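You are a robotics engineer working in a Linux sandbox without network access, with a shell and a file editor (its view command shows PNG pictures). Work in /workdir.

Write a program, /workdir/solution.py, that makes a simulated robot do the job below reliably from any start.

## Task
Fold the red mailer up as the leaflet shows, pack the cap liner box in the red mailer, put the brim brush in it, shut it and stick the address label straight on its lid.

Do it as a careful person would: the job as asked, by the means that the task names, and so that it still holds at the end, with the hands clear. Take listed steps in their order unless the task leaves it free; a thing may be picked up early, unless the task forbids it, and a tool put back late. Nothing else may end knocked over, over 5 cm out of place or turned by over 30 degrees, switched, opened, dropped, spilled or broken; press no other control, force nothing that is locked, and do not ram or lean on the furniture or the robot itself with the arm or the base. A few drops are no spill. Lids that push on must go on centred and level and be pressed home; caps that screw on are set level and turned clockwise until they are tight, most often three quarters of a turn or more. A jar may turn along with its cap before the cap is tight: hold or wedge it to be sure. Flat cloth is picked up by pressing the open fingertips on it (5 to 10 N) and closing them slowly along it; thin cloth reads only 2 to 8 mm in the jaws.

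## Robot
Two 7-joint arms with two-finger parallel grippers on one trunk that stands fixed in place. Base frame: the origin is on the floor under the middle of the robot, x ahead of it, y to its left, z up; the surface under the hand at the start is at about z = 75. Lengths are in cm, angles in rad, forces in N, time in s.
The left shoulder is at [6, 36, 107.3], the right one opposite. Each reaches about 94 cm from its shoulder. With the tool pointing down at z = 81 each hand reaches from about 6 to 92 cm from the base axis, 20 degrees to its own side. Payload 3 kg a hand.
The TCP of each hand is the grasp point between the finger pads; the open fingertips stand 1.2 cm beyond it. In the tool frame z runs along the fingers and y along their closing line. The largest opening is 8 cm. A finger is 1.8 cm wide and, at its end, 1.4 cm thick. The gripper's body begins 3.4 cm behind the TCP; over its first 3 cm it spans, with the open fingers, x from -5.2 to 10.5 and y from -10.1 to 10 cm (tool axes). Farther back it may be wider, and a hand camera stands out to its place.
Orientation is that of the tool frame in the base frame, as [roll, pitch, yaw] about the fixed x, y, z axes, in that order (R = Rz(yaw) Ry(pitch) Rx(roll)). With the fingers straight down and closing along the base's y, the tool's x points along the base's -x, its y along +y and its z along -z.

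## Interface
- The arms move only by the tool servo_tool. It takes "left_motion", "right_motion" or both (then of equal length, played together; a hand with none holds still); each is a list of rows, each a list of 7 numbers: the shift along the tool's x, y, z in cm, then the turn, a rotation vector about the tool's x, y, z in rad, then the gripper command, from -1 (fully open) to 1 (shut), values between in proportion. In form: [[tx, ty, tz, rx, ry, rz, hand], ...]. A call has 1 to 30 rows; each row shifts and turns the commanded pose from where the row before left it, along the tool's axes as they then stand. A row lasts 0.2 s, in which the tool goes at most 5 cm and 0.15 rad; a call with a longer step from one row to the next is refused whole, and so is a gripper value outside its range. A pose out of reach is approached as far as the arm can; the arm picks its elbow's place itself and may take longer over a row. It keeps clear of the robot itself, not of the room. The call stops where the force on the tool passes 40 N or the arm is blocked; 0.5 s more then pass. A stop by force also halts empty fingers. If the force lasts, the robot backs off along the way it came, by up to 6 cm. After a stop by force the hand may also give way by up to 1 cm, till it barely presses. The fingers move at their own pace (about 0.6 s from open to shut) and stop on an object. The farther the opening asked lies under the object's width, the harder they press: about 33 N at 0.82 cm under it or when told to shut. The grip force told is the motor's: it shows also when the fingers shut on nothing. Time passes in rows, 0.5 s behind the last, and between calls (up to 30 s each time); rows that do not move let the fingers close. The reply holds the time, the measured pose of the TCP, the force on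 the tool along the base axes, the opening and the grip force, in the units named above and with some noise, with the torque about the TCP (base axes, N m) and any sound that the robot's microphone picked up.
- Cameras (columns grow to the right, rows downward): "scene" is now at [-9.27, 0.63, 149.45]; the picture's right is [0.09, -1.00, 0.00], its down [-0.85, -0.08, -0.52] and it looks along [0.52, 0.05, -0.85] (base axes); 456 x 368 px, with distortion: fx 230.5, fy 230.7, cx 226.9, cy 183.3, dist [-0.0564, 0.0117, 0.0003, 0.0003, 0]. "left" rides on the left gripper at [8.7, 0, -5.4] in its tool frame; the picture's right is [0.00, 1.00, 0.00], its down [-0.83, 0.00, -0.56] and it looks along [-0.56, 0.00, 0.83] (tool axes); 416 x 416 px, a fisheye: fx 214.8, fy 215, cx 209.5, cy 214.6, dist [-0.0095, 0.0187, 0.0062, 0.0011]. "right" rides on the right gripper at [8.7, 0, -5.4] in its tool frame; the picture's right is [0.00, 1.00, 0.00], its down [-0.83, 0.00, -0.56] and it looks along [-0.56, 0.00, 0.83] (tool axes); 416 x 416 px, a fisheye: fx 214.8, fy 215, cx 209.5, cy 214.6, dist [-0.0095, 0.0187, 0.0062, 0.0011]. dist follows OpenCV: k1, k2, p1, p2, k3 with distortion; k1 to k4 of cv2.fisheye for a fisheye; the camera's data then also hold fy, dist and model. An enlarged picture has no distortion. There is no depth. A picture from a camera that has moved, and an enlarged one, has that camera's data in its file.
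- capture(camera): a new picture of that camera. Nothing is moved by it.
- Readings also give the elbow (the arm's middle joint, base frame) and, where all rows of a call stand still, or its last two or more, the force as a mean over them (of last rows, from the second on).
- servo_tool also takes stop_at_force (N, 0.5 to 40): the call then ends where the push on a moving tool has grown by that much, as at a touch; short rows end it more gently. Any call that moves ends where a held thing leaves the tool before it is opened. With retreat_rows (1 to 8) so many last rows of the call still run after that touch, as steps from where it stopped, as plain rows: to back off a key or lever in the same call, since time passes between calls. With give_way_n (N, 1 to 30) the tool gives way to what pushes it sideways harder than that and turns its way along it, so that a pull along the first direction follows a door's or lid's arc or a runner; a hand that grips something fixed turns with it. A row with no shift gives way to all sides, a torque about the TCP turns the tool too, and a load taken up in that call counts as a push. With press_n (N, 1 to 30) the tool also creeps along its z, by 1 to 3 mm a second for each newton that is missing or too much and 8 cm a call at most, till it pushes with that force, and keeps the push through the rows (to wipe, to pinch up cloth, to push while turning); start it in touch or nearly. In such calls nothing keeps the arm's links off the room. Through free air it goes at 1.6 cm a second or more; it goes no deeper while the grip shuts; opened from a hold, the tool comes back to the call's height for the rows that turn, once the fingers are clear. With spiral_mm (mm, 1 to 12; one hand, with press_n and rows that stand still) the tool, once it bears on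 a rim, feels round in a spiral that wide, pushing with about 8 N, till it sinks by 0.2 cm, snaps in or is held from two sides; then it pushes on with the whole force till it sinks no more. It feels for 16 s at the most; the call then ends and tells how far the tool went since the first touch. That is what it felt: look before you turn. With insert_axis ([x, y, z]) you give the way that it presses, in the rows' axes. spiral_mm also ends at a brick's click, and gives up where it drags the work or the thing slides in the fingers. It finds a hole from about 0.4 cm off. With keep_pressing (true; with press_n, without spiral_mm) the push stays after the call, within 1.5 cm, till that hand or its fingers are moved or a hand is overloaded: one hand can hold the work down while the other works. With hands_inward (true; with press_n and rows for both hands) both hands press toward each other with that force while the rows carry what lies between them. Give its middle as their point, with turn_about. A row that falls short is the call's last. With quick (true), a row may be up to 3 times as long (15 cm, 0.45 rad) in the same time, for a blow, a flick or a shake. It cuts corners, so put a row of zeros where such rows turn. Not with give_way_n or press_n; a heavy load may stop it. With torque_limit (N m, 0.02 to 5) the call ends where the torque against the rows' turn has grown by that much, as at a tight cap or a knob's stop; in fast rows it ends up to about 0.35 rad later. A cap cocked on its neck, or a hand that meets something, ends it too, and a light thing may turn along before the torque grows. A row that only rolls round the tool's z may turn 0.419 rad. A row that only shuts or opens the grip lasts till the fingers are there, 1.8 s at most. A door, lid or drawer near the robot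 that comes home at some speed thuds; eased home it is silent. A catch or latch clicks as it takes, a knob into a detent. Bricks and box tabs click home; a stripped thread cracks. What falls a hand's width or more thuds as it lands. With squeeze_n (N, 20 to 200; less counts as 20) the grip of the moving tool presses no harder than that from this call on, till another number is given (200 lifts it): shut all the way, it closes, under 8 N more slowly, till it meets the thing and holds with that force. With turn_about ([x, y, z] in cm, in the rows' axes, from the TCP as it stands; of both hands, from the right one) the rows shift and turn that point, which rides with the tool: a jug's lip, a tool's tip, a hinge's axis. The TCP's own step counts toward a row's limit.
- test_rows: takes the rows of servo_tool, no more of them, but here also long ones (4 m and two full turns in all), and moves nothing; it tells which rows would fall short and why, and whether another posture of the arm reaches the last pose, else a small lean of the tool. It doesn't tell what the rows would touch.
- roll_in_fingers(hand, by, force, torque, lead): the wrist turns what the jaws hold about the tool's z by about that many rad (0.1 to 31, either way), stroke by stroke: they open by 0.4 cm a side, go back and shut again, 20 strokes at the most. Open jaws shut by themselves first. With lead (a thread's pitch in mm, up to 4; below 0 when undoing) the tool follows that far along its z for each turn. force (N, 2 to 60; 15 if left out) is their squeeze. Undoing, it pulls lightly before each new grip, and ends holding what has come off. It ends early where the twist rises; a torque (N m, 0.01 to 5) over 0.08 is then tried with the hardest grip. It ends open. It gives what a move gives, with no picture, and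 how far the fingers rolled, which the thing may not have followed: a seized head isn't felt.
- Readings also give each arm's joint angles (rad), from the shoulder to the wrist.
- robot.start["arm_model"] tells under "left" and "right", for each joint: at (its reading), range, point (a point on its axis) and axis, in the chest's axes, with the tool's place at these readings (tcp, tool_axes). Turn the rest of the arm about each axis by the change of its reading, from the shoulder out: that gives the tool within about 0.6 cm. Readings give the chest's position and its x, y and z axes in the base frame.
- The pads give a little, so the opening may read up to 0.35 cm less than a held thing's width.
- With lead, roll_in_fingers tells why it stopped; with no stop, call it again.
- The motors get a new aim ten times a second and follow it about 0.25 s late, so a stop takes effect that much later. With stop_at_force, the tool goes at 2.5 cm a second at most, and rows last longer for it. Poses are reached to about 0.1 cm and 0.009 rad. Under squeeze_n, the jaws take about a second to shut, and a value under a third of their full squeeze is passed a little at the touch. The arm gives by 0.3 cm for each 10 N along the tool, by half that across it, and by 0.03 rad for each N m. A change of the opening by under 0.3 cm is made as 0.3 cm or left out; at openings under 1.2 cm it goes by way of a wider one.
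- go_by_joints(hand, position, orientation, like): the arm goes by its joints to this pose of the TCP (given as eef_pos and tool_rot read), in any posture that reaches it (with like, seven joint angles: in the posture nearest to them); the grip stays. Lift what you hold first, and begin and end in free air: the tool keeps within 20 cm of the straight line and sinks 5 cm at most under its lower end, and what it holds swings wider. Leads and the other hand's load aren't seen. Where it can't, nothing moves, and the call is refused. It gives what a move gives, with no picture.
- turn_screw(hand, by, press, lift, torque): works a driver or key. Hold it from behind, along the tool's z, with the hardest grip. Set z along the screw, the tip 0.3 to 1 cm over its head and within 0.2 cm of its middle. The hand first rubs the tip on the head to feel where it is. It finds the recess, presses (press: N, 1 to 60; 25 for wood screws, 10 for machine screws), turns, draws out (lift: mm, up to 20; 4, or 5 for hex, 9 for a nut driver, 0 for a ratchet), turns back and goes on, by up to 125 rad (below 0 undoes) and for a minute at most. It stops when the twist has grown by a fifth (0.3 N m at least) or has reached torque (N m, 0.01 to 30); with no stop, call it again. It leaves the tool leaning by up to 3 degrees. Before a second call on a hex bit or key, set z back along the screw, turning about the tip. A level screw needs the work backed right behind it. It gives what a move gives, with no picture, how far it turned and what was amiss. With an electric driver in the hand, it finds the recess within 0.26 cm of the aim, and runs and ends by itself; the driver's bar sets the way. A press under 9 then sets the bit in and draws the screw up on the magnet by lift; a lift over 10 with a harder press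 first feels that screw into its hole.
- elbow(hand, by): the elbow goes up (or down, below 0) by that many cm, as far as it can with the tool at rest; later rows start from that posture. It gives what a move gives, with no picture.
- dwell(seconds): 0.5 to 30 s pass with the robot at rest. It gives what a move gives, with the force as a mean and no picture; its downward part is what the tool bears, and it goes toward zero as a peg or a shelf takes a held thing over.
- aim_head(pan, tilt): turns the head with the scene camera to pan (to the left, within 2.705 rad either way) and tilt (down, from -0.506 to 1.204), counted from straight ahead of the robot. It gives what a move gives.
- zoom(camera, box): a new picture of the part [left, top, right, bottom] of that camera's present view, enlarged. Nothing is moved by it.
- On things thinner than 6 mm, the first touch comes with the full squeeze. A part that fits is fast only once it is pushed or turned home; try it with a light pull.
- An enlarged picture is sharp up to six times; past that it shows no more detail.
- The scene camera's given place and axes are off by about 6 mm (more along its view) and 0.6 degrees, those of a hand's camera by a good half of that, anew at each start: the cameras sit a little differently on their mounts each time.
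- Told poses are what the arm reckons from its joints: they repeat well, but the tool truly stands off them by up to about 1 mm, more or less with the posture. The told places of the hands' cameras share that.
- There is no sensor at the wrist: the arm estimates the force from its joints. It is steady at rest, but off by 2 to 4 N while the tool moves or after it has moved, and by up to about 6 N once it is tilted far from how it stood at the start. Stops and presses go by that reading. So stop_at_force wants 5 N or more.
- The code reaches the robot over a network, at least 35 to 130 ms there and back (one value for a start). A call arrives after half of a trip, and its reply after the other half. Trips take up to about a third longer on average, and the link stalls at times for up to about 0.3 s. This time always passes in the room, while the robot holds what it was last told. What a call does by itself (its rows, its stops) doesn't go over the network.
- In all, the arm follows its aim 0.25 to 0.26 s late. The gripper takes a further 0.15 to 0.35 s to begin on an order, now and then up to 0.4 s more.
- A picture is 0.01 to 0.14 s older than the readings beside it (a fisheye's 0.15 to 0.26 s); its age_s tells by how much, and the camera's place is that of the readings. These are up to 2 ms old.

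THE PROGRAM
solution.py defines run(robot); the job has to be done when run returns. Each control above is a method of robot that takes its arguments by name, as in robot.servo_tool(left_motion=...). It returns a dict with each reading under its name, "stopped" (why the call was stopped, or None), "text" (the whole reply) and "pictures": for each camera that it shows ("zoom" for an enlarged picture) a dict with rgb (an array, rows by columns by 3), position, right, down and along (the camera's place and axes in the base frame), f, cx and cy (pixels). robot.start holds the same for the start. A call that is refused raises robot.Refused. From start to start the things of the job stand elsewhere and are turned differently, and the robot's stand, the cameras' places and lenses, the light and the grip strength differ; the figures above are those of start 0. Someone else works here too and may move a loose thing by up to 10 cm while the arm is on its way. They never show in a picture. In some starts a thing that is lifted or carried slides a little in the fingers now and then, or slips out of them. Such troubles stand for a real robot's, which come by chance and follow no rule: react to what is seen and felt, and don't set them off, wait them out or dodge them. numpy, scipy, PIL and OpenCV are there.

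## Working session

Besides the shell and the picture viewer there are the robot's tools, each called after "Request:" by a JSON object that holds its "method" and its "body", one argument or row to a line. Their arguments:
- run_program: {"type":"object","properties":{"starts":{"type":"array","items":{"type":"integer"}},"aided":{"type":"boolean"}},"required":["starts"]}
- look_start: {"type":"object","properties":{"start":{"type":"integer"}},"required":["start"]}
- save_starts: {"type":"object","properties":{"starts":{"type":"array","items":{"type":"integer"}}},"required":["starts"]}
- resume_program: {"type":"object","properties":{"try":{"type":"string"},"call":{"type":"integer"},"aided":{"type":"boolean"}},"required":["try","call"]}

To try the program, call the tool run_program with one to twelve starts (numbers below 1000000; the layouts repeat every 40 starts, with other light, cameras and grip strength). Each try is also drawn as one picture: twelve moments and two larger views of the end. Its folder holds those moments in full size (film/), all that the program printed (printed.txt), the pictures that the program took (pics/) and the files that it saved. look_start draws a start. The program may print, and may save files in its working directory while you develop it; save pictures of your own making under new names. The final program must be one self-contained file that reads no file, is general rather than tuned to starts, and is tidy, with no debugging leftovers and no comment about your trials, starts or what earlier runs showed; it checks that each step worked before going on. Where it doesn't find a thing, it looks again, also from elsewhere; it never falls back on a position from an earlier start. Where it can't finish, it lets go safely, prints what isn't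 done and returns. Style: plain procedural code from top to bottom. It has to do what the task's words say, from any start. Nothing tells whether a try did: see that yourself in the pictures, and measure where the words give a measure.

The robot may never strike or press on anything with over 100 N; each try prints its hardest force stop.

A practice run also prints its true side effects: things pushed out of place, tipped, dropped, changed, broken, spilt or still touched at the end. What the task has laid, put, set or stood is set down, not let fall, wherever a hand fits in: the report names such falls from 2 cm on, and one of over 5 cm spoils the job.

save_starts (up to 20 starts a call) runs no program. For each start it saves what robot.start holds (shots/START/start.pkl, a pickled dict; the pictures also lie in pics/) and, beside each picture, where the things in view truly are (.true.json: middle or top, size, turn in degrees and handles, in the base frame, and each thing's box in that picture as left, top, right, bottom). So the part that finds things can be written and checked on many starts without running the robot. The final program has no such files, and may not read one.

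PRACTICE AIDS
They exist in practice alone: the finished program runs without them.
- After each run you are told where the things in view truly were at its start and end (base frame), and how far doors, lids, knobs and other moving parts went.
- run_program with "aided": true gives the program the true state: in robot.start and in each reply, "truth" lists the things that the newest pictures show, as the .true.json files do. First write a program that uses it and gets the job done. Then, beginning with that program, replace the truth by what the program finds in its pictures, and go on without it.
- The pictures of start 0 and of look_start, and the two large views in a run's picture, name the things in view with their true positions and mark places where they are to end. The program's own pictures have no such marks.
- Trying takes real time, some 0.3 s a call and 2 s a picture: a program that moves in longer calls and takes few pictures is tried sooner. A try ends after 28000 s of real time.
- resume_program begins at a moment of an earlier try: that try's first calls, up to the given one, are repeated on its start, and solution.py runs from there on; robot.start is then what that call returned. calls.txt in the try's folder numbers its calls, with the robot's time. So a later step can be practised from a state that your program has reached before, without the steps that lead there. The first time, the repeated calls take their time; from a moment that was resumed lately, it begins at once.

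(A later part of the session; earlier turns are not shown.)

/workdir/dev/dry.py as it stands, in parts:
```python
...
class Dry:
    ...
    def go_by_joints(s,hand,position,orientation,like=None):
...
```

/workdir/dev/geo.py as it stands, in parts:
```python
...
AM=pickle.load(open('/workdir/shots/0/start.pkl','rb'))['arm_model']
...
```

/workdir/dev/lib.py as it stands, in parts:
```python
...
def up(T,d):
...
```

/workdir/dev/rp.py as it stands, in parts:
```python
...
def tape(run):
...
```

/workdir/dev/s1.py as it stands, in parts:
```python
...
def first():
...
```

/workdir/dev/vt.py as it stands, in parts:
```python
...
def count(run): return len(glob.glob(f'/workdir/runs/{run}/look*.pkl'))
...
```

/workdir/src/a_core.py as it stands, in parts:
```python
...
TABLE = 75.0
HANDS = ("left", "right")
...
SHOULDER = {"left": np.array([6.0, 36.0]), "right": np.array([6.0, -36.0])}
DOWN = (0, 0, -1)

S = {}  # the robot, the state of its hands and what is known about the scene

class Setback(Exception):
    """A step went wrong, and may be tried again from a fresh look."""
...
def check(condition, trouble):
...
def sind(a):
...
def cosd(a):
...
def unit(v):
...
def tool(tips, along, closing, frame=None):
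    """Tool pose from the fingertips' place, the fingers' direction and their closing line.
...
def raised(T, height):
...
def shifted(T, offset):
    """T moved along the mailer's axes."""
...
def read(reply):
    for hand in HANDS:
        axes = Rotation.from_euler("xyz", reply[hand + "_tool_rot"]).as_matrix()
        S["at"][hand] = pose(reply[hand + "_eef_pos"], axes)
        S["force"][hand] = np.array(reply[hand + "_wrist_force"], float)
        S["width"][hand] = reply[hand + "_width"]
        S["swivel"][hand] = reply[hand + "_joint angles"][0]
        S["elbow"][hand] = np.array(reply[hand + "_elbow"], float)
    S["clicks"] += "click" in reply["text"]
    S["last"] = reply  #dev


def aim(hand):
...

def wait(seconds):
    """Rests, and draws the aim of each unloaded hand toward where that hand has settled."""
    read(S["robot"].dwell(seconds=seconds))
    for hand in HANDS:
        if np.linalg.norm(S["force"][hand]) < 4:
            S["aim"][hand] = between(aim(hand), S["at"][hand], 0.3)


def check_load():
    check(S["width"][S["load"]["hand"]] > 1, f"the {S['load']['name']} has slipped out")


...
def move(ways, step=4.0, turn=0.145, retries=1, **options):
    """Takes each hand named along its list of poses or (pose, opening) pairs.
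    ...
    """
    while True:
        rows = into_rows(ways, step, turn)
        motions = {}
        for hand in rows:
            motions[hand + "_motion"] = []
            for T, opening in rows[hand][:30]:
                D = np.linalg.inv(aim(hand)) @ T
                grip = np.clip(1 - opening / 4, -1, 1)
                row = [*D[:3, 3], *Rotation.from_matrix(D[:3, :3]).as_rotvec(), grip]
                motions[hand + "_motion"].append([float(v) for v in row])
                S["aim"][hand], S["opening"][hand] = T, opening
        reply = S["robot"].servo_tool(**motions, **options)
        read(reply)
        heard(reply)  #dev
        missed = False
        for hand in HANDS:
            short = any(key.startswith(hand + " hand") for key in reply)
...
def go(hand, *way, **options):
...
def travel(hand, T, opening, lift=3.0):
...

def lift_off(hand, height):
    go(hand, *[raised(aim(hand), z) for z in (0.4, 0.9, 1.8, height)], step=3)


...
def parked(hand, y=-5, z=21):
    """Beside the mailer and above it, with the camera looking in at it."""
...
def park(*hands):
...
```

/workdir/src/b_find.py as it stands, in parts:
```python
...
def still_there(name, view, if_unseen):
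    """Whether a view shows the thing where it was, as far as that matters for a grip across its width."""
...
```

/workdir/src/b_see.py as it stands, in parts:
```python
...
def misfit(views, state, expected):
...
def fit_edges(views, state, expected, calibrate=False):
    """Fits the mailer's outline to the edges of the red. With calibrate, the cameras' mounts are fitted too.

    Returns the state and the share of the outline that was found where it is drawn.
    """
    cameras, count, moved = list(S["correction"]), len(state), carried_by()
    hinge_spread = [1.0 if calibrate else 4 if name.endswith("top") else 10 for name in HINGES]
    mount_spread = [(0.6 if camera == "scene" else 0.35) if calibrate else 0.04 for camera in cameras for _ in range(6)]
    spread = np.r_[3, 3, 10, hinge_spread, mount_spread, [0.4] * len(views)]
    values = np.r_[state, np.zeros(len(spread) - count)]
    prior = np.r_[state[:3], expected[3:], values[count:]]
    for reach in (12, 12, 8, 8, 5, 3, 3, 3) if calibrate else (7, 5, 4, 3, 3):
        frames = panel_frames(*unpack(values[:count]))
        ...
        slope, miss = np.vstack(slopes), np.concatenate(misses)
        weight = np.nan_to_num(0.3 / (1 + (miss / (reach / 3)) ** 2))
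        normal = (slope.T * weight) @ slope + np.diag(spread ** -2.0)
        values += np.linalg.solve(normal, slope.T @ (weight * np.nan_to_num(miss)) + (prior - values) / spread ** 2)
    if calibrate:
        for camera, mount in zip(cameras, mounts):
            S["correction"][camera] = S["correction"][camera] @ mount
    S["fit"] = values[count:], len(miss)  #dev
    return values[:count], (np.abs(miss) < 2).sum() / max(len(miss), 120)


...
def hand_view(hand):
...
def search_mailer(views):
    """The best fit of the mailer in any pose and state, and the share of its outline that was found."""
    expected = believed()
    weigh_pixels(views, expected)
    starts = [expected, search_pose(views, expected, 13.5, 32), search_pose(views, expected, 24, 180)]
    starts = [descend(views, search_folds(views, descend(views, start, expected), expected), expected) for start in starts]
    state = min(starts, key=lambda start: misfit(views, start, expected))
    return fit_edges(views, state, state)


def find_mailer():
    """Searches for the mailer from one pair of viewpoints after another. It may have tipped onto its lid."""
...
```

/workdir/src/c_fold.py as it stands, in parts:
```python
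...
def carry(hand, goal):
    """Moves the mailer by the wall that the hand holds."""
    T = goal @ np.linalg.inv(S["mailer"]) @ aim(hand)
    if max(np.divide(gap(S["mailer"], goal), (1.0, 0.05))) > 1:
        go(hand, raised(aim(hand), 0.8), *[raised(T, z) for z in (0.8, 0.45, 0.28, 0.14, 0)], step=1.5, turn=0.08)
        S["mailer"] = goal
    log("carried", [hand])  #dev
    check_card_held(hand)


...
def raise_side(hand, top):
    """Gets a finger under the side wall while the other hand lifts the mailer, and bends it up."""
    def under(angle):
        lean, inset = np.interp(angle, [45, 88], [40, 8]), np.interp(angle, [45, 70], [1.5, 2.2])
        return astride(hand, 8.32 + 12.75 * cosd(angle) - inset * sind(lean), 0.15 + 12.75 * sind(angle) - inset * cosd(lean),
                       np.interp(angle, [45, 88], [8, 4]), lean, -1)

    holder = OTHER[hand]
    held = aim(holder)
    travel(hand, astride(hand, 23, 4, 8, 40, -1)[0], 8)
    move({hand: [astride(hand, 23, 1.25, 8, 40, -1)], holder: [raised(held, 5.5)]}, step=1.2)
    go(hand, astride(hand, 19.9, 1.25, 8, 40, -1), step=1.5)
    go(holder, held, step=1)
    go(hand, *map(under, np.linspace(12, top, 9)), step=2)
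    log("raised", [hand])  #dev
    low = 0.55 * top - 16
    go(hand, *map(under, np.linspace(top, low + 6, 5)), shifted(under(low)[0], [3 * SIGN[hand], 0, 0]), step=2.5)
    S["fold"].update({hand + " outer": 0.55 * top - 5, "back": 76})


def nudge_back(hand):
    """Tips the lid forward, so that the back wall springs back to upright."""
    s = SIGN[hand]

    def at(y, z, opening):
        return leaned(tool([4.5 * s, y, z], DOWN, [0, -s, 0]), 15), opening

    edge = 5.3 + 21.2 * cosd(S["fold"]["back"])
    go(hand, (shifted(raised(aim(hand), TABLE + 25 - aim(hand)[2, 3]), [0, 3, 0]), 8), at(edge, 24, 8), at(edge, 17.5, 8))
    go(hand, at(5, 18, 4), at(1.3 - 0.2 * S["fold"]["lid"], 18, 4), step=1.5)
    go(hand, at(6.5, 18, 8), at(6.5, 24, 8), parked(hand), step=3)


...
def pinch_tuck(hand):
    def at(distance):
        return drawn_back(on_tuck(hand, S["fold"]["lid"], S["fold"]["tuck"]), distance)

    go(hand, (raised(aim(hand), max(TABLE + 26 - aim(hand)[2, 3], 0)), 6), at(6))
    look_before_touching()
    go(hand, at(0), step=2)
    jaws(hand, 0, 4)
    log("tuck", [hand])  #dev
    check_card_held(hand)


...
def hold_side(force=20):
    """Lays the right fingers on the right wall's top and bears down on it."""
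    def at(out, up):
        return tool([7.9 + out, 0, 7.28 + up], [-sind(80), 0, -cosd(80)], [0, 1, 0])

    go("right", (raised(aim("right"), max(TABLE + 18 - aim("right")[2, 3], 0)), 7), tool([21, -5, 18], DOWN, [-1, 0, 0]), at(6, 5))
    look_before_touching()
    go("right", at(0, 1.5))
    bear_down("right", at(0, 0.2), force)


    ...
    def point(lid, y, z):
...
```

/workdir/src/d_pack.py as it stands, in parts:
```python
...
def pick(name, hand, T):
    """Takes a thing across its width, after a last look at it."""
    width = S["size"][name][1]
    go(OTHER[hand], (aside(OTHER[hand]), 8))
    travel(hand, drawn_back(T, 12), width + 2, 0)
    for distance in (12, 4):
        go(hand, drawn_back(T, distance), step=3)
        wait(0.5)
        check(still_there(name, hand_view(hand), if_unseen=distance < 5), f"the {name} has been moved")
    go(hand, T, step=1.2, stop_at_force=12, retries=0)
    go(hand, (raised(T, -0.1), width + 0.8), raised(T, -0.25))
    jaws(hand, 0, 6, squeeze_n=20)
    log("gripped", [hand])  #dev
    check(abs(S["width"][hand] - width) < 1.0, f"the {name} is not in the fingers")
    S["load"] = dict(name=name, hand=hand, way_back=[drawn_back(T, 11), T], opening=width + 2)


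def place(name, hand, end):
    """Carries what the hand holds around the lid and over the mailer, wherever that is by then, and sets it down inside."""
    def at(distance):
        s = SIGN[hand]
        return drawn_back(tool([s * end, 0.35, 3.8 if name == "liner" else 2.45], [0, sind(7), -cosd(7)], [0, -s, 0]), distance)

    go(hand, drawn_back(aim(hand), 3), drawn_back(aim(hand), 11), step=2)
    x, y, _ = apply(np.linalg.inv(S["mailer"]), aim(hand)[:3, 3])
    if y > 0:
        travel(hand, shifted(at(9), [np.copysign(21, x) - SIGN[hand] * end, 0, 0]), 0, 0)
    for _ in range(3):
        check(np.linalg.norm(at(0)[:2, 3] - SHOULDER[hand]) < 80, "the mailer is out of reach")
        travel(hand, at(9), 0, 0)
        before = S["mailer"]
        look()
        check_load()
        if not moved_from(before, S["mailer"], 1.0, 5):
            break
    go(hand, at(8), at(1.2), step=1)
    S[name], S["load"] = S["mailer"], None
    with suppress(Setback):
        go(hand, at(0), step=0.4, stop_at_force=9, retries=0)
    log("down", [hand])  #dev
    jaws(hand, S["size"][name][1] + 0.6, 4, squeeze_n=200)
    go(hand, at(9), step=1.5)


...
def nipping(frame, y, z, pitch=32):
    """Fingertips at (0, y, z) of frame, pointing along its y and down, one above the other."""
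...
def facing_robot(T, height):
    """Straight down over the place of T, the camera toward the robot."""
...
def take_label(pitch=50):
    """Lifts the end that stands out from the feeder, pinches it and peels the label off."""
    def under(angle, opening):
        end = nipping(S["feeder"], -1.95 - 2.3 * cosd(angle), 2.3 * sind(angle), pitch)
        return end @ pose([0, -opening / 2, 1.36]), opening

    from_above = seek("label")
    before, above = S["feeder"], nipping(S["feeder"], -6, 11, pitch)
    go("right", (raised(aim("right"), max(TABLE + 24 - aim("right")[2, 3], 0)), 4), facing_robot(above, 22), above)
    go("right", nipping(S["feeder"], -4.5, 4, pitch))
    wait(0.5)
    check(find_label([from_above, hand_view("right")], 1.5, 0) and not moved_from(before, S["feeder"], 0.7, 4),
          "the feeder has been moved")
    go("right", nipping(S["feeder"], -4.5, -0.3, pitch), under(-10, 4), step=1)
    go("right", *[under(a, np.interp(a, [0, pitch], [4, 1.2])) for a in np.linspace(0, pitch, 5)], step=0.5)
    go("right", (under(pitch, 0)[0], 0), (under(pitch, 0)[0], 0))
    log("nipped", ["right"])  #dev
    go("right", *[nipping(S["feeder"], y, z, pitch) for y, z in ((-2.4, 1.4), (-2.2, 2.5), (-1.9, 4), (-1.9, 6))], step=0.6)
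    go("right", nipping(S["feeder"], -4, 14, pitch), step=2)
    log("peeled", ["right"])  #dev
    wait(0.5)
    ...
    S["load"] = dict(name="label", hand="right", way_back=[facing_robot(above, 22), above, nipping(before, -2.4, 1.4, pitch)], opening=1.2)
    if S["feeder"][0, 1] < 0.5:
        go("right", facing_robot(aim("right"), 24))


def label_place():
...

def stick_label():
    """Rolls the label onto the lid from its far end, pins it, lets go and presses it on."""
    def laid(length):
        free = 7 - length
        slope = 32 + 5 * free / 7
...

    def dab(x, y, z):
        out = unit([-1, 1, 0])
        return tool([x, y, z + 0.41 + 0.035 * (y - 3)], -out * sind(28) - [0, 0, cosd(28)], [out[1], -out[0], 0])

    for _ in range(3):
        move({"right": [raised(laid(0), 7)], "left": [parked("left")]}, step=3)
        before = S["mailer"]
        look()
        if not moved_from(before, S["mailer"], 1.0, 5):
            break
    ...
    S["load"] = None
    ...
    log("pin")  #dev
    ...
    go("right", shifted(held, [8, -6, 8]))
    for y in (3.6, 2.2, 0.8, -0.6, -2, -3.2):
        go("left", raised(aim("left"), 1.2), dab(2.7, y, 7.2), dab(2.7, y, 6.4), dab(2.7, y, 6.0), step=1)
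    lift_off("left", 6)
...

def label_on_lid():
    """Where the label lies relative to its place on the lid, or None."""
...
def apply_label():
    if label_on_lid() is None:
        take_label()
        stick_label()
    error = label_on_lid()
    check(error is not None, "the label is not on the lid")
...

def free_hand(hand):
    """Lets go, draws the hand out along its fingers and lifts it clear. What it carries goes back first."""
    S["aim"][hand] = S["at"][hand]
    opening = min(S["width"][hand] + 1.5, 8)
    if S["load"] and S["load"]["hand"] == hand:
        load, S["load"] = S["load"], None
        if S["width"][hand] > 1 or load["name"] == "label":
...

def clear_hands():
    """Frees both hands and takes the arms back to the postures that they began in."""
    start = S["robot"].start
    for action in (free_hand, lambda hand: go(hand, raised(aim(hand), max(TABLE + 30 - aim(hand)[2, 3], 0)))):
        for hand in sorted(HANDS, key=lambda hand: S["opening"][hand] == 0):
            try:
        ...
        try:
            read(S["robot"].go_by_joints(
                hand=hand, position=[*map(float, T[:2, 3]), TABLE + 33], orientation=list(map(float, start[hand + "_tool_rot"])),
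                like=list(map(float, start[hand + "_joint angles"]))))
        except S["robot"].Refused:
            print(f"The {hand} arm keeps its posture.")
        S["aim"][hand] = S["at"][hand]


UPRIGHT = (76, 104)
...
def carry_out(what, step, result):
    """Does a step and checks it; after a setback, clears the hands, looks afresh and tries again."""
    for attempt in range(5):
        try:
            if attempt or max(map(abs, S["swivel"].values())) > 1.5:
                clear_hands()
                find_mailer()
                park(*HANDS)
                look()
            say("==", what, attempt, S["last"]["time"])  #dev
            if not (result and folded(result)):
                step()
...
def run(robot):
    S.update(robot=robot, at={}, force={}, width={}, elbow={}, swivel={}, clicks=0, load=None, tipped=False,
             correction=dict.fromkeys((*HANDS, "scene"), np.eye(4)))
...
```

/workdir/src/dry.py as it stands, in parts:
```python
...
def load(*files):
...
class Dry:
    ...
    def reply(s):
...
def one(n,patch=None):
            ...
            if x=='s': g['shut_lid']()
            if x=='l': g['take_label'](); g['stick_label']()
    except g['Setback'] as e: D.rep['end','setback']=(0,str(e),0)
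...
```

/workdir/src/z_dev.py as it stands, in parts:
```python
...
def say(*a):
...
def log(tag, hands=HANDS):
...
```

```bash
cd /workdir/dev; cat > /tmp/j.py <<'E'
import pickle,glob,re,numpy as np
import sys; sys.path.insert(0,'/workdir/dev')
import geo
print(np.round(geo.AM['right']['range'],2).tolist())
for d in sorted(glob.glob('/workdir/runs/090_*')+glob.glob('/workdir/runs/086_*')):
    L=open(d+'/log.txt').read(); m=re.search(r'\[peeled\] #(\d+)',L)
    if not m: continue
    i0=int(m.group(1)); f=open(d+'/tape.pkl','rb'); T=[]
    for i in range(i0+13):
        n,k,r=pickle.load(f)
        if i in (i0-15,i0,i0+9,i0+11) or i0-18<i<i0-12 and 0: T.append(r)
    print(d[-11:],np.round(T[-1]['right_eef_pos'][:2]).tolist(),*[' '.join(f'{x:.1f}' for x in r['right_joint angles'])+' |' for r in T[1:2]+T[3:] if 'right_joint angles' in r])
E
python /tmp/j.py; python tr.py 090_start57 408 414 "address label"
```

```text
[[-2.86, 2.86], [-1.73, 1.73], [-2.86, 2.86], [0.1, 3.04], [-2.86, 2.86], [-0.58, 3.12], [-3.65, 2.08]]
086_start40 [47.0, 17.0] 0.9 0.2 -0.7 2.3 -1.2 0.0 -0.1 | 1.4 0.7 -0.4 1.9 -1.4 0.6 0.8 |
086_start47 [53.0, 23.0] 0.3 0.5 0.1 1.9 -0.9 0.2 -0.5 | 1.1 0.8 -0.1 1.6 -1.5 0.7 0.7 |
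086_start50 [49.0, 13.0] 0.4 0.3 -0.2 2.1 -0.9 0.0 -0.6 | 1.3 0.6 -0.3 2.0 -1.6 0.7 0.9 |
086_start55 [54.0, 24.0] 0.2 0.5 0.1 1.9 -1.0 0.2 -0.5 | 1.0 0.9 -0.0 1.5 -1.5 0.8 0.6 |
086_start58 [47.0, 21.0] 0.3 0.0 0.1 2.4 -1.4 0.3 0.1 | 0.8 0.8 0.3 1.8 -1.7 1.0 0.8 |
086_start67 [47.0, 27.0] 0.4 0.3 0.0 2.1 -1.2 0.2 -0.1 | 1.0 0.9 0.1 1.5 -1.5 0.9 0.6 |
086_start69 [47.0, 27.0] 0.4 0.3 0.0 2.1 -1.2 0.2 -0.2 | 1.1 0.9 0.1 1.5 -1.5 0.9 0.7 |
086_start70 [47.0, 10.0] 0.8 0.1 -0.8 2.4 -1.6 -0.1 -0.0 | 1.2 0.6 -0.3 2.1 -1.8 0.7 1.0 |
086_start72 [48.0, 11.0] 0.6 0.3 -0.5 2.1 -2.0 -0.3 0.4 | 0.9 0.6 0.1 2.1 -1.8 0.8 1.0 |
086_start75 [49.0, 16.0] 0.4 0.2 -0.2 2.2 -1.3 0.1 -0.1 | 1.0 0.7 0.0 1.9 -1.7 0.8 0.9 |
086_start82 [49.0, 29.0] 0.4 0.4 0.1 1.9 -1.1 0.3 -0.3 | 1.1 0.9 0.0 1.4 -1.5 0.9 0.6 |
086_start91 [54.0, 28.0] 0.4 0.6 0.0 1.7 -0.9 0.3 -0.5 | 1.1 1.0 -0.1 1.3 -1.3 0.8 0.5 |
090_start41 [49.0, 20.0] 0.1 0.4 0.2 2.1 -1.0 0.1 -0.6 | 0.9 0.7 0.1 1.8 -1.7 0.9 0.8 |
090_start44 [47.0, 19.0] 0.4 0.1 -0.0 2.3 -1.4 0.2 0.1 | 0.9 0.7 0.2 1.8 -1.7 0.9 0.8 |
090_start48 [50.0, 4.0] 0.4 0.2 -0.4 2.4 -0.7 -0.2 -0.9 | 2.0 1.2 -1.0 2.3 0.3 -0.3 -0.4 |
090_start49 [49.0, 23.0] 0.4 0.4 -0.0 2.0 -1.1 0.3 -0.2 | 1.0 0.8 0.1 1.6 -1.6 0.9 0.7 |
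090_start52 [48.0, 13.0] 0.7 0.1 -0.5 2.4 -0.7 -0.2 -0.9 | 2.1 1.3 -1.1 2.1 0.1 0.1 -0.1 |
090_start54 [49.0, 27.0] 0.4 0.4 -0.0 2.0 -1.1 0.3 -0.1 | 1.1 0.9 0.0 1.5 -1.5 0.9 0.6 |
090_start56 [49.0, 14.0] 0.5 0.2 -0.3 2.2 -1.2 0.1 -0.1 | 1.1 0.6 -0.1 1.9 -1.7 0.8 0.9 |
090_start57 [48.0, 12.0] 1.3 0.6 -1.3 2.1 -1.9 -0.4 0.9 | 2.0 1.6 -1.5 1.7 -2.0 -0.6 2.1 |
090_start59 [54.0, 16.0] 0.3 0.4 -0.1 1.9 -0.9 0.2 -0.4 | 1.0 0.7 -0.1 1.8 -1.7 0.7 0.8 |
090_start60 [48.0, 15.0] 0.7 0.3 -0.5 2.2 -0.8 0.0 -0.5 | 1.6 0.8 -0.7 2.0 -1.4 0.4 0.9 |
090_start62 [48.0, 14.0] 0.4 0.1 -0.1 2.4 -1.5 0.1 0.0 | 0.9 0.6 0.1 1.9 -1.7 0.9 0.9 |
409 servo 678.1 R[65.0,-20.0,84.1]w3.99f[0,2,-1] [67.5,-20.1,83.3]y-91.0t0
410 servo 679.7 R[64.7,-20.1,85.4]w1.2f[1,1,-2] [68.2,-20.0,84.2]y-91.0t0
411 servo 681.0 R[64.5,-20.0,85.3]w0.04f[2,1,-1] [68.2,-19.9,84.4]y-92.0t0
412 servo 681.9 R[64.4,-20.1,85.3]w0.02f[5,1,4] [67.1,-20.0,85.5]y-92.0t49
413 servo 684.7 R[64.9,-20.2,90.2]w0.04f[0,2,-2] [67.3,-20.0,87.0]y-92.0t54
414 servo 686.4 R[62.8,-20.1,98.3]w0.04f[2,0,-2] [65.3,-19.9,95.1]y-92.0t54
```

```bash
cd /workdir; sed -n '/== fold the right ears in 0/,/== roll the left/p' runs/090_start48/log.txt | cut -c1-170; python - <<'E'
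import pickle
f=open('/workdir/runs/090_start48/tape.pkl','rb')
for i in range(165):
    n,k,r=pickle.load(f)
    if n in('servo_tool','go_by_joints') and (i in(92,97,100,105,110,111,112,113,114,115) or i>145 and i%2): print(i,*[h[0]+' '+' '.join(f'{x:.1f}' for x in r[h+'_joint angles'])+' @'+str([round(x) for x in r[h+'_eef_pos']]) for h in('left','right')])
E
grep -B3 -A3 "STOP 157" runs/090_start60/log.txt | cut -c1-150;  grep -B3 -A3 "STOP 203" runs/090_start62/log.txt | cut -c1-150
```

```text
== fold the right ears in 0 160.8
  look #96 q0.92 e[0.2,0.1]-0 
[grab] #99 L[-5.5,-4.9,4.3] f[0,-1,6] w0.29 d[0.04,0.04]0.4 F=90 B=85 Lf=-9 Rf=-9 
  look #103 q0.93 e[0.2,0.2]-1 tuck=1(+13) 
[carried] #104 L[-5.5,-5.2,4.3] f[1,-1,3] w0.29 d[0.02,-0.20]0.0 
  look #109 q0.92 e[0.2,0.1]0 
  !! 115 right hand out of reach, approached as far as the arm can row 18 (row 18: the arm would meet the other arm; short by 0.8 cm and 0.017 rad)
SETBACK #115 a hand could not go its way move:198 < go:205 < fold_ears:1150 < prepare_side:1282
[state] #115 L[-5.5,-5.2,4.3] f[0,-2,4] w0.29 R[12.9,1.8,3.9] f[2,0,-0] w7.75 d[0.10,-0.15]-0.2 B=83 Rf=87 Rb=104 
  look #128 q0.94 e[0.1,0.0]-1 Rf=87(-64) Rb=55 
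  look #133 q0.97 e[0.1,0.0]-1 Rf=87(-61) 
== fold the right ears in 1 231.1
  look #138 q0.88 e[0.2,0.1]-1 Rf=87(-55) 
[grab] #141 L[-5.5,-4.9,4.3] f[1,-1,3] w0.29 d[0.07,0.02]-0.5 
  look #145 q0.94 e[0.2,0.1]0 Rf=87(-55) 
[carried] #145 L[-5.5,-5.2,4.3] f[0,-1,4] w0.29 d[0.12,-0.22]-0.0 
  look #150 q0.94 e[0.2,0.1]0 Rf=87(-54) 
[ears] #158 R[18.6,1.3,5.1] f[1,-1,0] w7.8 d[0.02,-0.08]0.8 Rf=88 Rb=84 
  look #163 q0.95 e[0.2,0.0]-1 B=77 
[raised] #168 R[11.3,-1.2,11.1] f[1,-0,-1] w6.81 d[0.14,-0.15]0.6 Lb=-12 Ro=53 Rt=8 Ri=7 
  look #177 q0.97 e[0.2,-0.0]-0 Ro=23 Rt=1 Ri=1 
== roll the left wall over its ears 0 301.5
92 l 0.6 0.2 0.1 2.6 1.4 0.1 -1.9 @[45, 13, 84] r -0.6 0.2 1.1 2.2 -0.3 0.9 -1.2 @[54, -10, 97]
97 l 0.5 0.3 0.2 2.5 1.7 0.1 -2.2 @[45, 13, 80] r -0.6 0.2 1.1 2.2 -0.3 0.9 -1.2 @[54, -10, 97]
105 l 0.4 0.3 0.0 2.5 1.1 0.3 -2.1 @[46, 17, 80] r -0.6 -0.1 1.2 2.4 0.1 0.8 -1.0 @[47, -8, 97]
110 l 0.4 0.3 0.0 2.5 1.1 0.3 -2.1 @[46, 17, 80] r -1.5 -0.6 2.3 2.4 0.9 0.4 0.0 @[44, -6, 79]
111 l 0.4 0.3 0.0 2.5 1.1 0.3 -2.2 @[46, 17, 80] r -1.8 -0.6 2.5 2.1 0.7 0.5 0.3 @[49, 1, 80]
113 l 0.4 0.3 0.0 2.5 1.1 0.3 -2.1 @[46, 17, 80] r -1.8 -0.5 2.5 2.3 0.7 0.4 0.1 @[49, -6, 81]
114 l 0.4 0.3 0.0 2.5 1.1 0.3 -2.1 @[46, 17, 80] r -2.0 -0.8 2.4 2.0 2.0 0.7 -2.0 @[63, -5, 80]
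115 l 0.4 0.3 0.0 2.5 1.1 0.3 -2.1 @[46, 17, 80] r -1.3 -1.0 2.1 2.1 1.4 0.5 -0.1 @[53, -1, 80]
151 l 0.3 0.3 0.1 2.5 1.0 0.3 -2.1 @[47, 17, 80] r 0.4 0.4 0.3 2.4 -0.5 0.3 1.1 @[44, -6, 80]
155 l 0.3 0.3 0.1 2.5 1.1 0.3 -2.1 @[47, 17, 80] r -0.2 0.9 0.5 1.9 -1.4 -0.2 0.5 @[63, -5, 80]
159 l 0.3 0.3 0.1 2.5 1.1 0.3 -2.1 @[47, 17, 80] r 0.9 -0.0 -0.3 2.4 -0.0 0.8 -1.0 @[47, -7, 97]
  look #140 q0.93 e[0.0,0.1]-0 
[ears] #148 R[18.4,1.3,5.1] f[1,1,0] w8.0 d[-0.03,0.07]0.1 B=82 Rf=89 Rb=82 
  look #153 q0.93 e[-0.0,-0.0]-0 B=77 Lb=-22(-9) 
  STOP 157 stopped in row 6 (left hand): the force on the tool passed its limit at 40 N (the readings are from after the 
[raised] #159 R[11.2,-1.2,11.1] f[3,-1,-2] w6.81 d[0.09,0.04]0.0 lid=-0 Lb=-16 Ro=53 Rt=7 Ri=6 
  look #168 q0.98 e[-0.1,0.0]-0 F=86 Ro=23 Rt=1 Ri=1 
== roll the left wall over its ears 0 245.2
[raised] #190 L[-9.4,-1.2,11.1] f[1,-0,1] w5.64 d[-0.02,-0.12]-0.2 Lo=65 Lt=7 Li=6 
  look #198 q0.94 e[0.1,0.0]-1 B=86 tuck=4 Lo=29 Lt=1 Li=1 
[cage] #202 L[-7.3,-1.2,3.2] f[-0,2,0] w2.52 d[0.03,-0.06]1.1 lid=1 Lf=89 Lb=91 Lo=89 Lt=97 Li=57 
  STOP 203 stopped in row 4 (right hand): the force on the tool passed its limit at 40 N (the readings are from after the
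  >> 206 heard: click
[press] #208 L[-8.0,-1.1,1.8] f[0,1,10] w1.25 d[0.03,-0.06]1.1 Lt=89 Li=90 
[carried] #211 R[5.5,-4.8,4.2] f[0,-1,-2] w0.29 d[-0.02,0.00]1.0 lid=-0 
```

```bash
cd /workdir; cat > /tmp/j2.py <<'E'
import glob,re,numpy as np
for d in sorted(glob.glob('/workdir/runs/090_*')+glob.glob('/workdir/runs/086_*')):
    tr=np.loadtxt(d+'/track.txt'); s=''
    for m in list(re.finditer(r'== (.*) (\d) ([\d.]+)',open(d+'/log.txt').read()))[1:]:
        r=tr[np.searchsorted(tr[:,0],float(m.group(3)))-1]
        s+=f" {r[3]:.1f}/{r[10]:.1f}".replace('0.','.')+('*' if m.group(2)!='0' else '')
    print(d[-2:],s,'| max',np.abs(tr[:,[3,10]]).max(0).round(1))
E
python /tmp/j2.py
```

```text
40  -.3/1.0 -.5/1.2 -.9/1.4 -.9/1.1 -1.0/1.1 -.5/.3 -.5/.3* -.5/-.0 -.4/-.0 -.5/.0 | max [2.4 1.4]
47  .7/.6 .5/.3 .5/.4 .5/.3 .5/.3 .4/.3 .1/.4 .3/.4 .3/.5 | max [2.4 0.7]
50  .2/.8 -.1/.1 -.6/.3 -.6/.1 -.6/.1 -.8/.2 -1.1/.2 -1.1/.2 -1.3/.2 | max [2.2 0.8]
55  .1/.6 -.0/.4 -.0/.5 -.0/.4 -.0/.4 -.1/.4 -.3/.4 -.2/.5 -.3/.5 | max [1.  0.7]
58  -.7/.9 -.4/.4 -.1/.5 -.1/.3 -.1/.3 -.3/.4 -.3/.4 -.2/.4 -.3/.4 | max [2.2 0.9]
67  -.3/.6 -.5/.3 -.1/.5 -.1/.3 -.1/.3 -.2/.3 -.5/.4 -.4/.4 -.5/.5 | max [0.9 0.7]
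69  -.4/.7 -.6/.3 -.1/.4 -.2/.4 -.1/.3 -.2/.4 -.6/.4 -.4/.4 -.5/.5 | max [0.9 0.7]
70  -.8/1.1 -.9/1.5 .3/.3 .2/.1 .3/.0 .1/.1 .1/-.3 .1/-.5 .0/-.5 | max [2.3 1.9]
72  -.8/1.0 -.9/1.5 -1.3/1.6 -1.3/1.2 -1.3/1.3 -1.3/1.3 -1.3/.7 -1.3/.5 -1.3/.5 | max [2.4 1.6]
75  -.7/.8 -.4/.3 -1.0/.5 -1.0/.4 -1.0/.4 -.3/.4 -.6/.3 -.3/.3* -.3/.3 -.4/.3 | max [2.4 1.3]
82  -.2/.7 -.4/.4 .2/.5 .1/.3 .1/.4 .0/.4 -.3/.4 -.1/.5 -.2/.5 | max [0.9 0.8]
91  -.4/.6 -.6/.4 -.1/.3* -.2/.3* -.1/.3* -.4/.3 -.4/.3 -.4/.2 -.5/.3 -.8/.3 -.7/.4 -.8/.4 | max [1.  0.7]
41  -.3/.8 -.6/.4 -.5/.6 -.5/.4 -.5/.4 -.7/.4 -.9/.5 -.9/.5 -1.0/.6 | max [2.1 0.8]
43  -.1/.2* -.1/.3* -.1/.2* -.1/.2* | max [0.5 0.6]
44  -.0/.8 -.2/.2 -.2/.4 -.2/.3 -.1/.3 -.4/.3 -.5/.3 -.4/.3 -.5/.4 | max [0.9 0.8]
48  -.0/1.1 .1/.4* .0/-.3 .2/.3 .2/.1 .2/.1 .0/.1 .0/-.2 .0/-.4 -.1/-.3 | max [2.  2.5]
49  .2/.7 -.0/.3 .3/.4 .3/.3 .4/.3 .2/.3 -.1/.4 -.1/.4 -.1/.5 | max [1.  0.7]
52  -.3/.9 -.6/-.2 -.2/.2 -.2/.1 -.2/.1 -.4/.1 -.4/-.2 -.4/-.4 -.5/-.4 | max [2.1 1.3]
54  -.0/.6 -.2/.3 .4/.4 .4/.3 .4/.3 .2/.3 -.1/.4 -.0/.4 -.1/.5 | max [1.  0.7]
56  -.1/.8 -.2/.1 -.6/.3 -.7/.2 -.7/.1 -1.0/.2 -.2/.2 -.2/.2 -.2/.2 | max [2.3 0.8]
57  .1/.9 -.2/-.1 -.2/.1 -.2/.0 -.2/-.0 -.4/.0 -.8/.1 -.7/-.0 -.9/.0 .1/.2* | max [2.  1.6]
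59  .2/.7 .1/.3 -.2/.5 -.2/.4 -.2/.4 -.4/.4 -.7/.4 -.7/.4 -.9/.4 | max [1.  0.7]
60  .4/.8 .1/1.3 -.5/1.5 -.5/1.3 -.5/1.3 -.7/1.3 -.2/.3* -.2/.1 -.2/-.0 -.3/-.0 | max [1.  1.5]
62  -.3/.9 -.6/-.1 -.4/.3 -.4/.2 -.4/.2 -.7/.2 -.7/.2 -.6/.2 -.8/.3 | max [2.1 0.9]
```

```bash
cd /workdir; python - <<'E'
def sub(p,*pairs):
    s=open(p).read()
    for a,b in pairs:
        assert s.count(a)==1,(p,a,s.count(a)); s=s.replace(a,b)
    open(p,'w').write(s)
sub('src/a_core.py',
('''        S["swivel"][hand] = reply[hand + "_joint angles"][0]
''','''        S["wound"][hand] = abs(reply[hand + "_joint angles"][0]) > 1.5 or abs(reply[hand + "_joint angles"][2]) > 0.95
'''),
('''def check_load():
''','''def loaded(hand):
    return S["load"] is not None and S["load"]["hand"] == hand


def check_load():
'''),
('''                grip = np.clip(1 - opening / 4, -1, 1)
''','''                opening = 0 if loaded(hand) else opening
                grip = np.clip(1 - opening / 4, -1, 1)
'''),
('''def lift_off(hand, height):
''','''def go_unwound(hand, T):
    """Goes to T by the joints, in the posture nearest to the one that the arm began in."""
    try:
        read(S["robot"].go_by_joints(
            hand=hand, position=T[:3, 3].tolist(), orientation=Rotation.from_matrix(T[:3, :3]).as_euler("xyz").tolist(),
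            like=list(map(float, S["robot"].start[hand + "_joint angles"]))))
    except S["robot"].Refused:
        print(f"The {hand} arm keeps its posture.")
    S["aim"][hand] = S["at"][hand]


def easing_down(T):
    return [raised(T, z) for z in (0.8, 0.45, 0.28, 0.14, 0)]


def lift_off(hand, height):
'''))
sub('src/c_fold.py',
('*[raised(T, z) for z in (0.8, 0.45, 0.28, 0.14, 0)], step=1.5','*easing_down(T), step=1.5'),
('go(holder, held, step=1)','go(holder, *easing_down(held), step=1)'))
sub('src/b_see.py',
('''    Returns the state and the share of the outline that was found where it is drawn.
''','''    Returns the state and the share of the outline that was found where it is drawn. A camera
    that is too near to agree with the others costs only a little of that share.
'''),
('''    return values[:count], (np.abs(miss) < 2).sum() / max(len(miss), 120)
''','''    hits, points = np.array([((np.abs(each) < 2).sum(), len(each)) for each in misses]).T
    but_one = (hits.sum() - hits) / np.maximum(points.sum() - points, 120)
    return values[:count], max(hits.sum() / max(points.sum(), 120), 0.85 * but_one.max())
'''),
('''    state = min(starts, key=lambda start: misfit(views, start, expected))
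''','''    state = min(starts, key=lambda start: misfit(views, start, expected) - 8 * cosd(start[2] - expected[2]))
'''))
sub('src/d_pack.py',
('''        check(still_there(name, hand_view(hand), if_unseen=distance < 5), f"the {name} has been moved")
''','''        check(still_there(name, hand_view(hand), if_unseen=distance < 5) or S["attempt"] > 2, f"the {name} has been moved")
'''),
('''    if S["feeder"][0, 1] < 0.5:
        go("right", facing_robot(aim("right"), 24))
''',''),
('''    for _ in range(3):
        move({"right": [raised(laid(0), 7)], "left": [parked("left")]}, step=3)
''','''    go_unwound("right", raised(laid(0), 13))
    for _ in range(3):
        move({"right": [raised(laid(0), 7)], "left": [parked("left")]}, step=3)
'''),
('''    if label_on_lid() is None:
        take_label()
        stick_label()
''','''    if not loaded("right") and label_on_lid() is None:
        take_label()
    if loaded("right"):
        stick_label()
'''),
('''def free_hand(hand):
    """Lets go, draws the hand out along its fingers and lifts it clear. What it carries goes back first."""
    S["aim"][hand] = S["at"][hand]
    opening = min(S["width"][hand] + 1.5, 8)
    if S["load"] and S["load"]["hand"] == hand:
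''','''def free_hand(hand, keep_label):
    """Lets go and draws the hand out along its fingers. What it carries goes back first."""
    S["aim"][hand] = S["at"][hand]
    opening = min(S["width"][hand] + 1.5, 8)
    if loaded(hand) and not (keep_label and S["load"]["name"] == "label"):
'''),
('''def clear_hands():
    """Frees both hands and takes the arms back to the postures that they began in."""
    start = S["robot"].start
    for action in (free_hand, lambda hand: go(hand, raised(aim(hand), max(TABLE + 30 - aim(hand)[2, 3], 0)))):
''','''def clear_hands(keep_label):
    """Frees both hands, lifts them and takes the arms back to the postures that they began in."""
    for action in (lambda hand: free_hand(hand, keep_label), lambda hand: rise_to(hand, 30)):
'''),
('''        try:
            read(S["robot"].go_by_joints(
                hand=hand, position=[*map(float, T[:2, 3]), TABLE + 33], orientation=list(map(float, start[hand + "_tool_rot"])),
                like=list(map(float, start[hand + "_joint angles"]))))
        except S["robot"].Refused:
            print(f"The {hand} arm keeps its posture.")
        S["aim"][hand] = S["at"][hand]
''','''        go_unwound(hand, facing_robot(T, 34))
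'''),
('lambda hand: rise_to(hand, 30)','lambda hand: go(hand, risen(hand, 30))'),
('''    go("right", (raised(aim("right"), max(TABLE + 24 - aim("right")[2, 3], 0)), 4), facing''','''    go("right", (risen("right", 24), 4), facing'''),
('''    for attempt in range(5):
        try:
            if attempt or max(map(abs, S["swivel"].values())) > 1.5:
                clear_hands()
                find_mailer()
                park(*HANDS)
''','''    for attempt in range(5):
        S["attempt"] = attempt
        try:
            if attempt or any(S["wound"].values()):
                clear_hands(keep_label=True)
                if attempt:
                    find_mailer()
                park(*HANDS)
'''),
('swivel={}','wound={}'),
('''        clear_hands()
        print(f"Stopped''','''        clear_hands(keep_label=False)
        print(f"Stopped'''))
sub('src/a_core.py',('''def wait(seconds):''','''def risen(hand, height):
    """The hand's aim, lifted to at least that height over the table."""
    return raised(aim(hand), max(TABLE + height - aim(hand)[2, 3], 0))


def wait(seconds):'''))
sub('src/c_fold.py',
('(raised(aim(hand), max(TABLE + 26 - aim(hand)[2, 3], 0)), 6)','(risen(hand, 26), 6)'),
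('(raised(aim("right"), max(TABLE + 18 - aim("right")[2, 3], 0)), 7)','(risen("right", 18), 7)'),
('shifted(raised(aim(hand), TABLE + 25 - aim(hand)[2, 3]), [0, 3, 0])','shifted(risen(hand, 25), [0, 3, 0])'))
E
sed -i 's/swivel={}/wound={}/' src/dry.py dev/*.py; grep -n "swivel" -r src dev/*.py; python - <<'E'
import pickle,numpy as np
for n in (0,1,2,3,7,21): 
    s=pickle.load(open(f'/workdir/shots/{n}/start.pkl','rb')); print(s['left_tool_rot'],s['right_tool_rot'],s['right_joint angles'])
E
```

```text
[-3.142, 0.0, -3.142] [3.14, 0.0, 3.141] [0.091, -0.131, 0.072, 2.14, 0.012, 1.133, 0.157]
[3.141, 0.0, -3.141] [3.141, 0.0, 3.142] [0.354, -0.166, 0.096, 2.18, 0.017, 1.126, 0.44]
[-3.142, 0.0, -3.141] [-3.14, 0.0, -3.142] [-0.075, -0.073, 0.688, 2.206, 0.054, 0.993, 0.583]
[3.142, 0.0, -3.142] [-3.141, 0.0, -3.142] [0.112, 0.077, 0.084, 2.061, -0.009, 1.005, 0.199]
[-3.141, 0.0, 3.14] [3.142, 0.0, 3.142] [0.145, 0.171, 0.082, 1.962, -0.016, 1.009, 0.234]
[-3.142, 0.0, 3.141] [-3.142, 0.0, 3.142] [0.152, -0.066, 0.086, 2.342, 0.007, 0.867, 0.232]
```

```bash
cd /workdir; cat > dev/ed.py <<'E'
def sub(p,*pairs):
    p='/workdir/src/'+p; s=open(p).read()
    for a,b in pairs:
        assert s.count(a)==1,(p,a,s.count(a)); s=s.replace(a,b)
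    open(p,'w').write(s)
E
cd dev; python - <<'E'
from ed import sub
sub('a_core.py',
('''    """Goes to T by the joints, in the posture nearest to the one that the arm began in."""
    try:
        read(S["robot"].go_by_joints(
            hand=hand, position=T[:3, 3].tolist(), orientation=Rotation.from_matrix(T[:3, :3]).as_euler("xyz").tolist(),
            like=list(map(float, S["robot"].start[hand + "_joint angles"]))))
''','''    """Goes to T by the joints, in the posture nearest to the plain one with the elbow up."""
    angles = Rotation.from_matrix(T[:3, :3]).as_euler("xyz")
    try:
        read(S["robot"].go_by_joints(hand=hand, position=T[:3, 3].tolist(), orientation=angles.tolist(), like=ELBOW_UP))
'''),
('DOWN = (0, 0, -1)\n','DOWN = (0, 0, -1)\nELBOW_UP = [0.0, 0.0, 0.0, 2.2, 0.0, 1.0, 0.0]\n'))
sub('d_pack.py',
('''def stick_label():
    """Rolls the label onto the lid from its far end, pins it, lets go and presses it on."""
''','''def dab(x, y, z):
    """The left hand's shut fingers, leaning away from the right hand, with their lowest edge at a point."""
    out = unit([-1, 1, 0])
    return tool([x, y, z + 0.41 + 0.035 * (y - 3)], -out * sind(28) - [0, 0, cosd(28)], [out[1], -out[0], 0])


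def lay_label():
    """Rolls the label onto the lid from its far end, pins it and lets go."""
'''),
('''    def dab(x, y, z):
        out = unit([-1, 1, 0])
        return tool([x, y, z + 0.41 + 0.035 * (y - 3)], -out * sind(28) - [0, 0, cosd(28)], [out[1], -out[0], 0])

''',''),
('''    for y in (3.6, 2.2, 0.8, -0.6, -2, -3.2):
''','''

def press_label():
    travel("left", dab(2.7, 3.6, 7.2), 0, 0)
    for y in (3.6, 2.2, 0.8, -0.6, -2, -3.2):
'''),
('''        stick_label()
''','''        lay_label()
    press_label()
'''),
('takes the arms back to the postures that they began in','unwinds the arms'))
E
cd ..; sed -i "s/g\['stick_label'\]()/g['lay_label'](); g['press_label']()/" src/dry.py
cat > /tmp/x3.py <<'E'
REPLAY=("090_start57",417)
_read=read
def read(r):
    _read(r)
    if S.get("call",0)<417: S["wound"]=dict.fromkeys(HANDS,False)
_lay=lay_label
def lay_label():
    if not S.get("once"):
        S["once"]=1
        go_unwound("right", raised(nipping(label_place(), -1.3, 4.2), 13)); say(S["last"]["right_joint angles"], S["last"]["time"])
        raise Setback("test")
    _lay(); say(S["last"]["right_joint angles"])
E
cd src; ./mk /tmp/x3.py
```

```text
(no output)
```

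Request:
{"method": "resume_program", "body": {
  "try": "090_start57",
  "call": 417,
  "aided": true
}}

```text
start 57: the program ran to its end; ended at 763 s after 44 calls; force stops 1, the hardest at 40 N; side effects: parcel label is still touched; picture: runs/091_start57/film.png
truly, at the start (base frame, cm): red mailer middle [58.3, 14.5, 75.1], turned -62.0 degrees; cap liner box middle [56.5, -19.8, 76.6], turned -91.0 degrees; red mailer inside top [58.6, 14.6, 75.3], turned -62.0 degrees; brim brush middle [49.0, -19.7, 76.7], turned -91.0 degrees; address label middle [67.5, -20.1, 83.3], turned -91.0 degrees; red mailer left back ear middle [60.3, 27.1, 75.1], turned to 0.0 degrees (shut 90.0, open 0.0); red mailer back wall middle [65.3, 18.2, 75.1], turned to -0.0 degrees (shut 90.0, open 0.0); red mailer left outer wall middle [52.9, 24.5, 75.1], turned to -0.0 degrees (shut 90.0, open 0.0); red mailer left wall top middle [51.3, 27.5, 75.1], turned to -0.0 degrees (shut 90.0, open 0.0); red mailer left lid wing middle [67.7, 30.2, 75.1], turned to 0.0 degrees (shut 90.0, open 0.0); red mailer lid middle [72.1, 21.9, 75.1], turned to -0.0 degrees (shut 90.0, open 0.0); red mailer left inner wall middle [49.7, 30.4, 75.1], turned to -0.0 degrees (shut 90.0, open 0.0); red mailer left front ear middle [46.6, 19.7, 75.1], turned to -0.0 degrees (shut 90.0, open 0.0); red mailer front wall middle [51.3, 10.7, 75.1], turned to 0.0 degrees (shut 90.0, open 0.0); red mailer right back ear middle [69.9, 9.2, 75.1], turned to 0.0 degrees (shut 90.0, open 0.0); red mailer tuck flap middle [78.7, 25.4, 75.1], turned to -0.0 degrees (shut 90.0, open 0.0)
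truly, at the end (base frame, cm): red mailer middle [50.2, 14.7, 75.2], turned -89.0 degrees; cap liner box middle [50.9, 15.2, 76.2], turned -88.0 degrees; red mailer inside top [50.6, 14.7, 75.3], turned -89.0 degrees; brim brush middle [50.6, 14.7, 77.9], turned -89.0 degrees; address label middle [57.1, -17.7, 105.5], turned -91.0 degrees; label feeder middle [71.9, -20.1, 79.5], turned -91.0 degrees; parcel board middle [62.3, -19.9, 75.4], turned -91.0 degrees; red mailer left wall top middle [50.0, 22.8, 81.3], turned to 86.6 degrees (shut 90.0, open 0.0); red mailer right wall top middle [50.3, 6.7, 81.2], turned to 94.9 degrees (shut 90.0, open 0.0); box lid middle [76.3, 50.8, 85.0], turned -88.0 degrees; red mailer left outer wall middle [50.0, 23.1, 78.2], turned to 89.6 degrees (shut 90.0, open 0.0); red mailer right outer wall middle [50.3, 6.4, 78.2], turned to 89.6 degrees (shut 90.0, open 0.0); red mailer left front ear middle [47.2, 22.7, 78.1], turned to 89.4 degrees (shut 90.0, open 0.0); red mailer left lid wing middle [50.2, 21.9, 78.8], turned to 91.7 degrees (shut 90.0, open 0.0); red mailer left inner wall middle [50.0, 22.4, 78.3], turned to 92.7 degrees (shut 90.0, open 0.0); red mailer right back ear middle [53.0, 6.8, 78.0], turned to 89.4 degrees (shut 90.0, open 0.0)
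truly, parts that move: red mailer left back ear turns from 90 (shut) to 0 (open) degrees: 0 at the start, -40 to 147.7 on the way, 89.4 at the end; red mailer back wall turns from 90 (shut) to 0 (open) degrees: -0 at the start, -0.1 to 152 on the way, 91.1 at the end; red mailer left outer wall turns from 90 (shut) to 0 (open) degrees: -0 at the start, -0.5 to 90.4 on the way, 89.6 at the end; red mailer left wall top turns from 90 (shut) to 0 (open) degrees: -0 at the start, -0.1 to 96.9 on the way, 86.6 at the end; red mailer left lid wing turns from 90 (shut) to 0 (open) degrees: 0 at the start, 0 to 157.8 on the way, 91.7 at the end; red mailer lid turns from 90 (shut) to 0 (open) degrees: -0 at the start, -75.1 to 91.5 on the way, 91.5 at the end; red mailer left inner wall turns from 90 (shut) to 0 (open) degrees: -0 at the start, -0 to 109.4 on the way, 92.7 at the end; red mailer left front ear turns from 90 (shut) to 0 (open) degrees: -0 at the start, -17.6 to 150.7 on the way, 89.4 at the end
The right arm keeps its posture.
Setback in trying to stick the label on: test.
The right arm keeps its posture.
Setback in trying to stick the label on: a hand could not go its way.
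The right hand is held up: a hand could not go its way.
The right arm keeps its posture.
Setback in trying to stick the label on: a hand could not go its way.
The right hand is held up: a hand could not go its way.
The right arm keeps its posture.
Setback in trying to stick the label on: a hand could not go its way.
The right hand is held up: a hand could not go its way.
The right arm keeps its posture.
Setback in trying to stick the label on: a hand could not go its way.
The right hand is held up: a hand could not go its way.
The right arm keeps its posture.
Stopped: too many setbacks. Not done: stick the label on.
```

```bash
cd /workdir; sed -n '/resumed/,$p' runs/091_start57/log.txt | cut -c1-200
```

```text
--- resumed
  found #417 label q0.25 [0.09,2.01,-11.52]-7.5
[1.344, 0.616, -1.335, 2.053, -1.93, -0.426, 0.86] 687.6
SETBACK #417 test apply_label:1692 < carry_out:1760
[state] #417 L[-31.1,-3.4,26.0] f[3,-3,1] w7.77 R[35.0,12.6,22.3] f[-0,2,-2] w0.04 d[-0.03,-0.11]-0.0 
  !! 425 right hand out of reach, approached as far as the arm can row 2 (row 2: joint 5, 6 at its end (1 is at the shoulder); short by 0.5 cm and 0.035 rad)
SETBACK #425 a hand could not go its way move:209 < view_from_around:647 < find_mailer:665 < carry_out:1755
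[state] #425 L[-29.4,-2.2,33.8] f[-1,-3,1] w7.77 R[33.0,7.3,29.7] f[-1,1,-1] w0.02 d[-0.03,-0.11]-0.0 
  !! 429 right hand out of reach, approached as far as the arm can row 1 (row 1: joint 5, 6 at its end (1 is at the shoulder); short by 0.5 cm and 0.017 rad)
  !! 433 right hand out of reach, approached as far as the arm can row 1 (row 1: joint 5, 6 at its end (1 is at the shoulder); short by 0.9 cm and 0.052 rad)
SETBACK #433 a hand could not go its way move:209 < view_from_around:647 < find_mailer:665 < carry_out:1755
[state] #433 L[-30.2,-2.8,33.9] f[2,-3,-0] w7.77 R[32.9,6.6,30.5] f[-1,1,-4] w0.04 d[-0.03,-0.11]-0.0 
  !! 437 right hand out of reach, approached as far as the arm can row 1 (row 1: joint 5, 6 at its end (1 is at the shoulder); short by 0.5 cm and 0.017 rad)
  !! 441 right hand out of reach, approached as far as the arm can row 1 (row 1: joint 5, 6 at its end (1 is at the shoulder); short by 0.9 cm and 0.052 rad)
SETBACK #441 a hand could not go its way move:209 < view_from_around:647 < find_mailer:665 < carry_out:1755
[state] #441 L[-30.2,-2.8,33.9] f[0,-1,3] w7.77 R[32.8,6.0,31.3] f[-2,2,-3] w0.04 d[-0.03,-0.11]-0.0 
  !! 445 right hand out of reach, approached as far as the arm can row 1 (row 1: joint 5, 6 at its end (1 is at the shoulder); short by 0.5 cm and 0.017 rad)
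  !! 449 right hand out of reach, approached as far as the arm can row 1 (row 1: joint 5, 6 at its end (1 is at the shoulder); short by 0.9 cm and 0.052 rad)
SETBACK #449 a hand could not go its way move:209 < view_from_around:647 < find_mailer:665 < carry_out:1755
[state] #449 L[-30.2,-2.8,33.9] f[1,-1,3] w7.77 R[32.6,5.3,32.0] f[-2,1,-3] w0.04 d[-0.03,-0.11]-0.0 
  !! 452 right hand out of reach, approached as far as the arm can row 1 (row 1: joint 5, 6 at its end (1 is at the shoulder); short by 0.8 cm and 0.017 rad)
SETBACK #455 too many setbacks run:1778
[state] #455 L[-31.0,-3.5,34.0] f[2,-1,2] w7.77 R[32.8,4.5,32.9] f[-1,2,-3] w0.04 d[-0.03,-0.11]-0.0 
END liner [-0.49,0.71,2.00] 1.0
END brush [0.01,0.40,3.80] -0.0
END label [32.51,6.23,30.50] -2.0
END F=89 B=91 lid=92 tuck=88 Lw=92 Lf=89 Lb=89 Lo=90 Lt=87 Li=93 Rw=91 Rf=89 Rb=89 Ro=90 Rt=95 Ri=84
```

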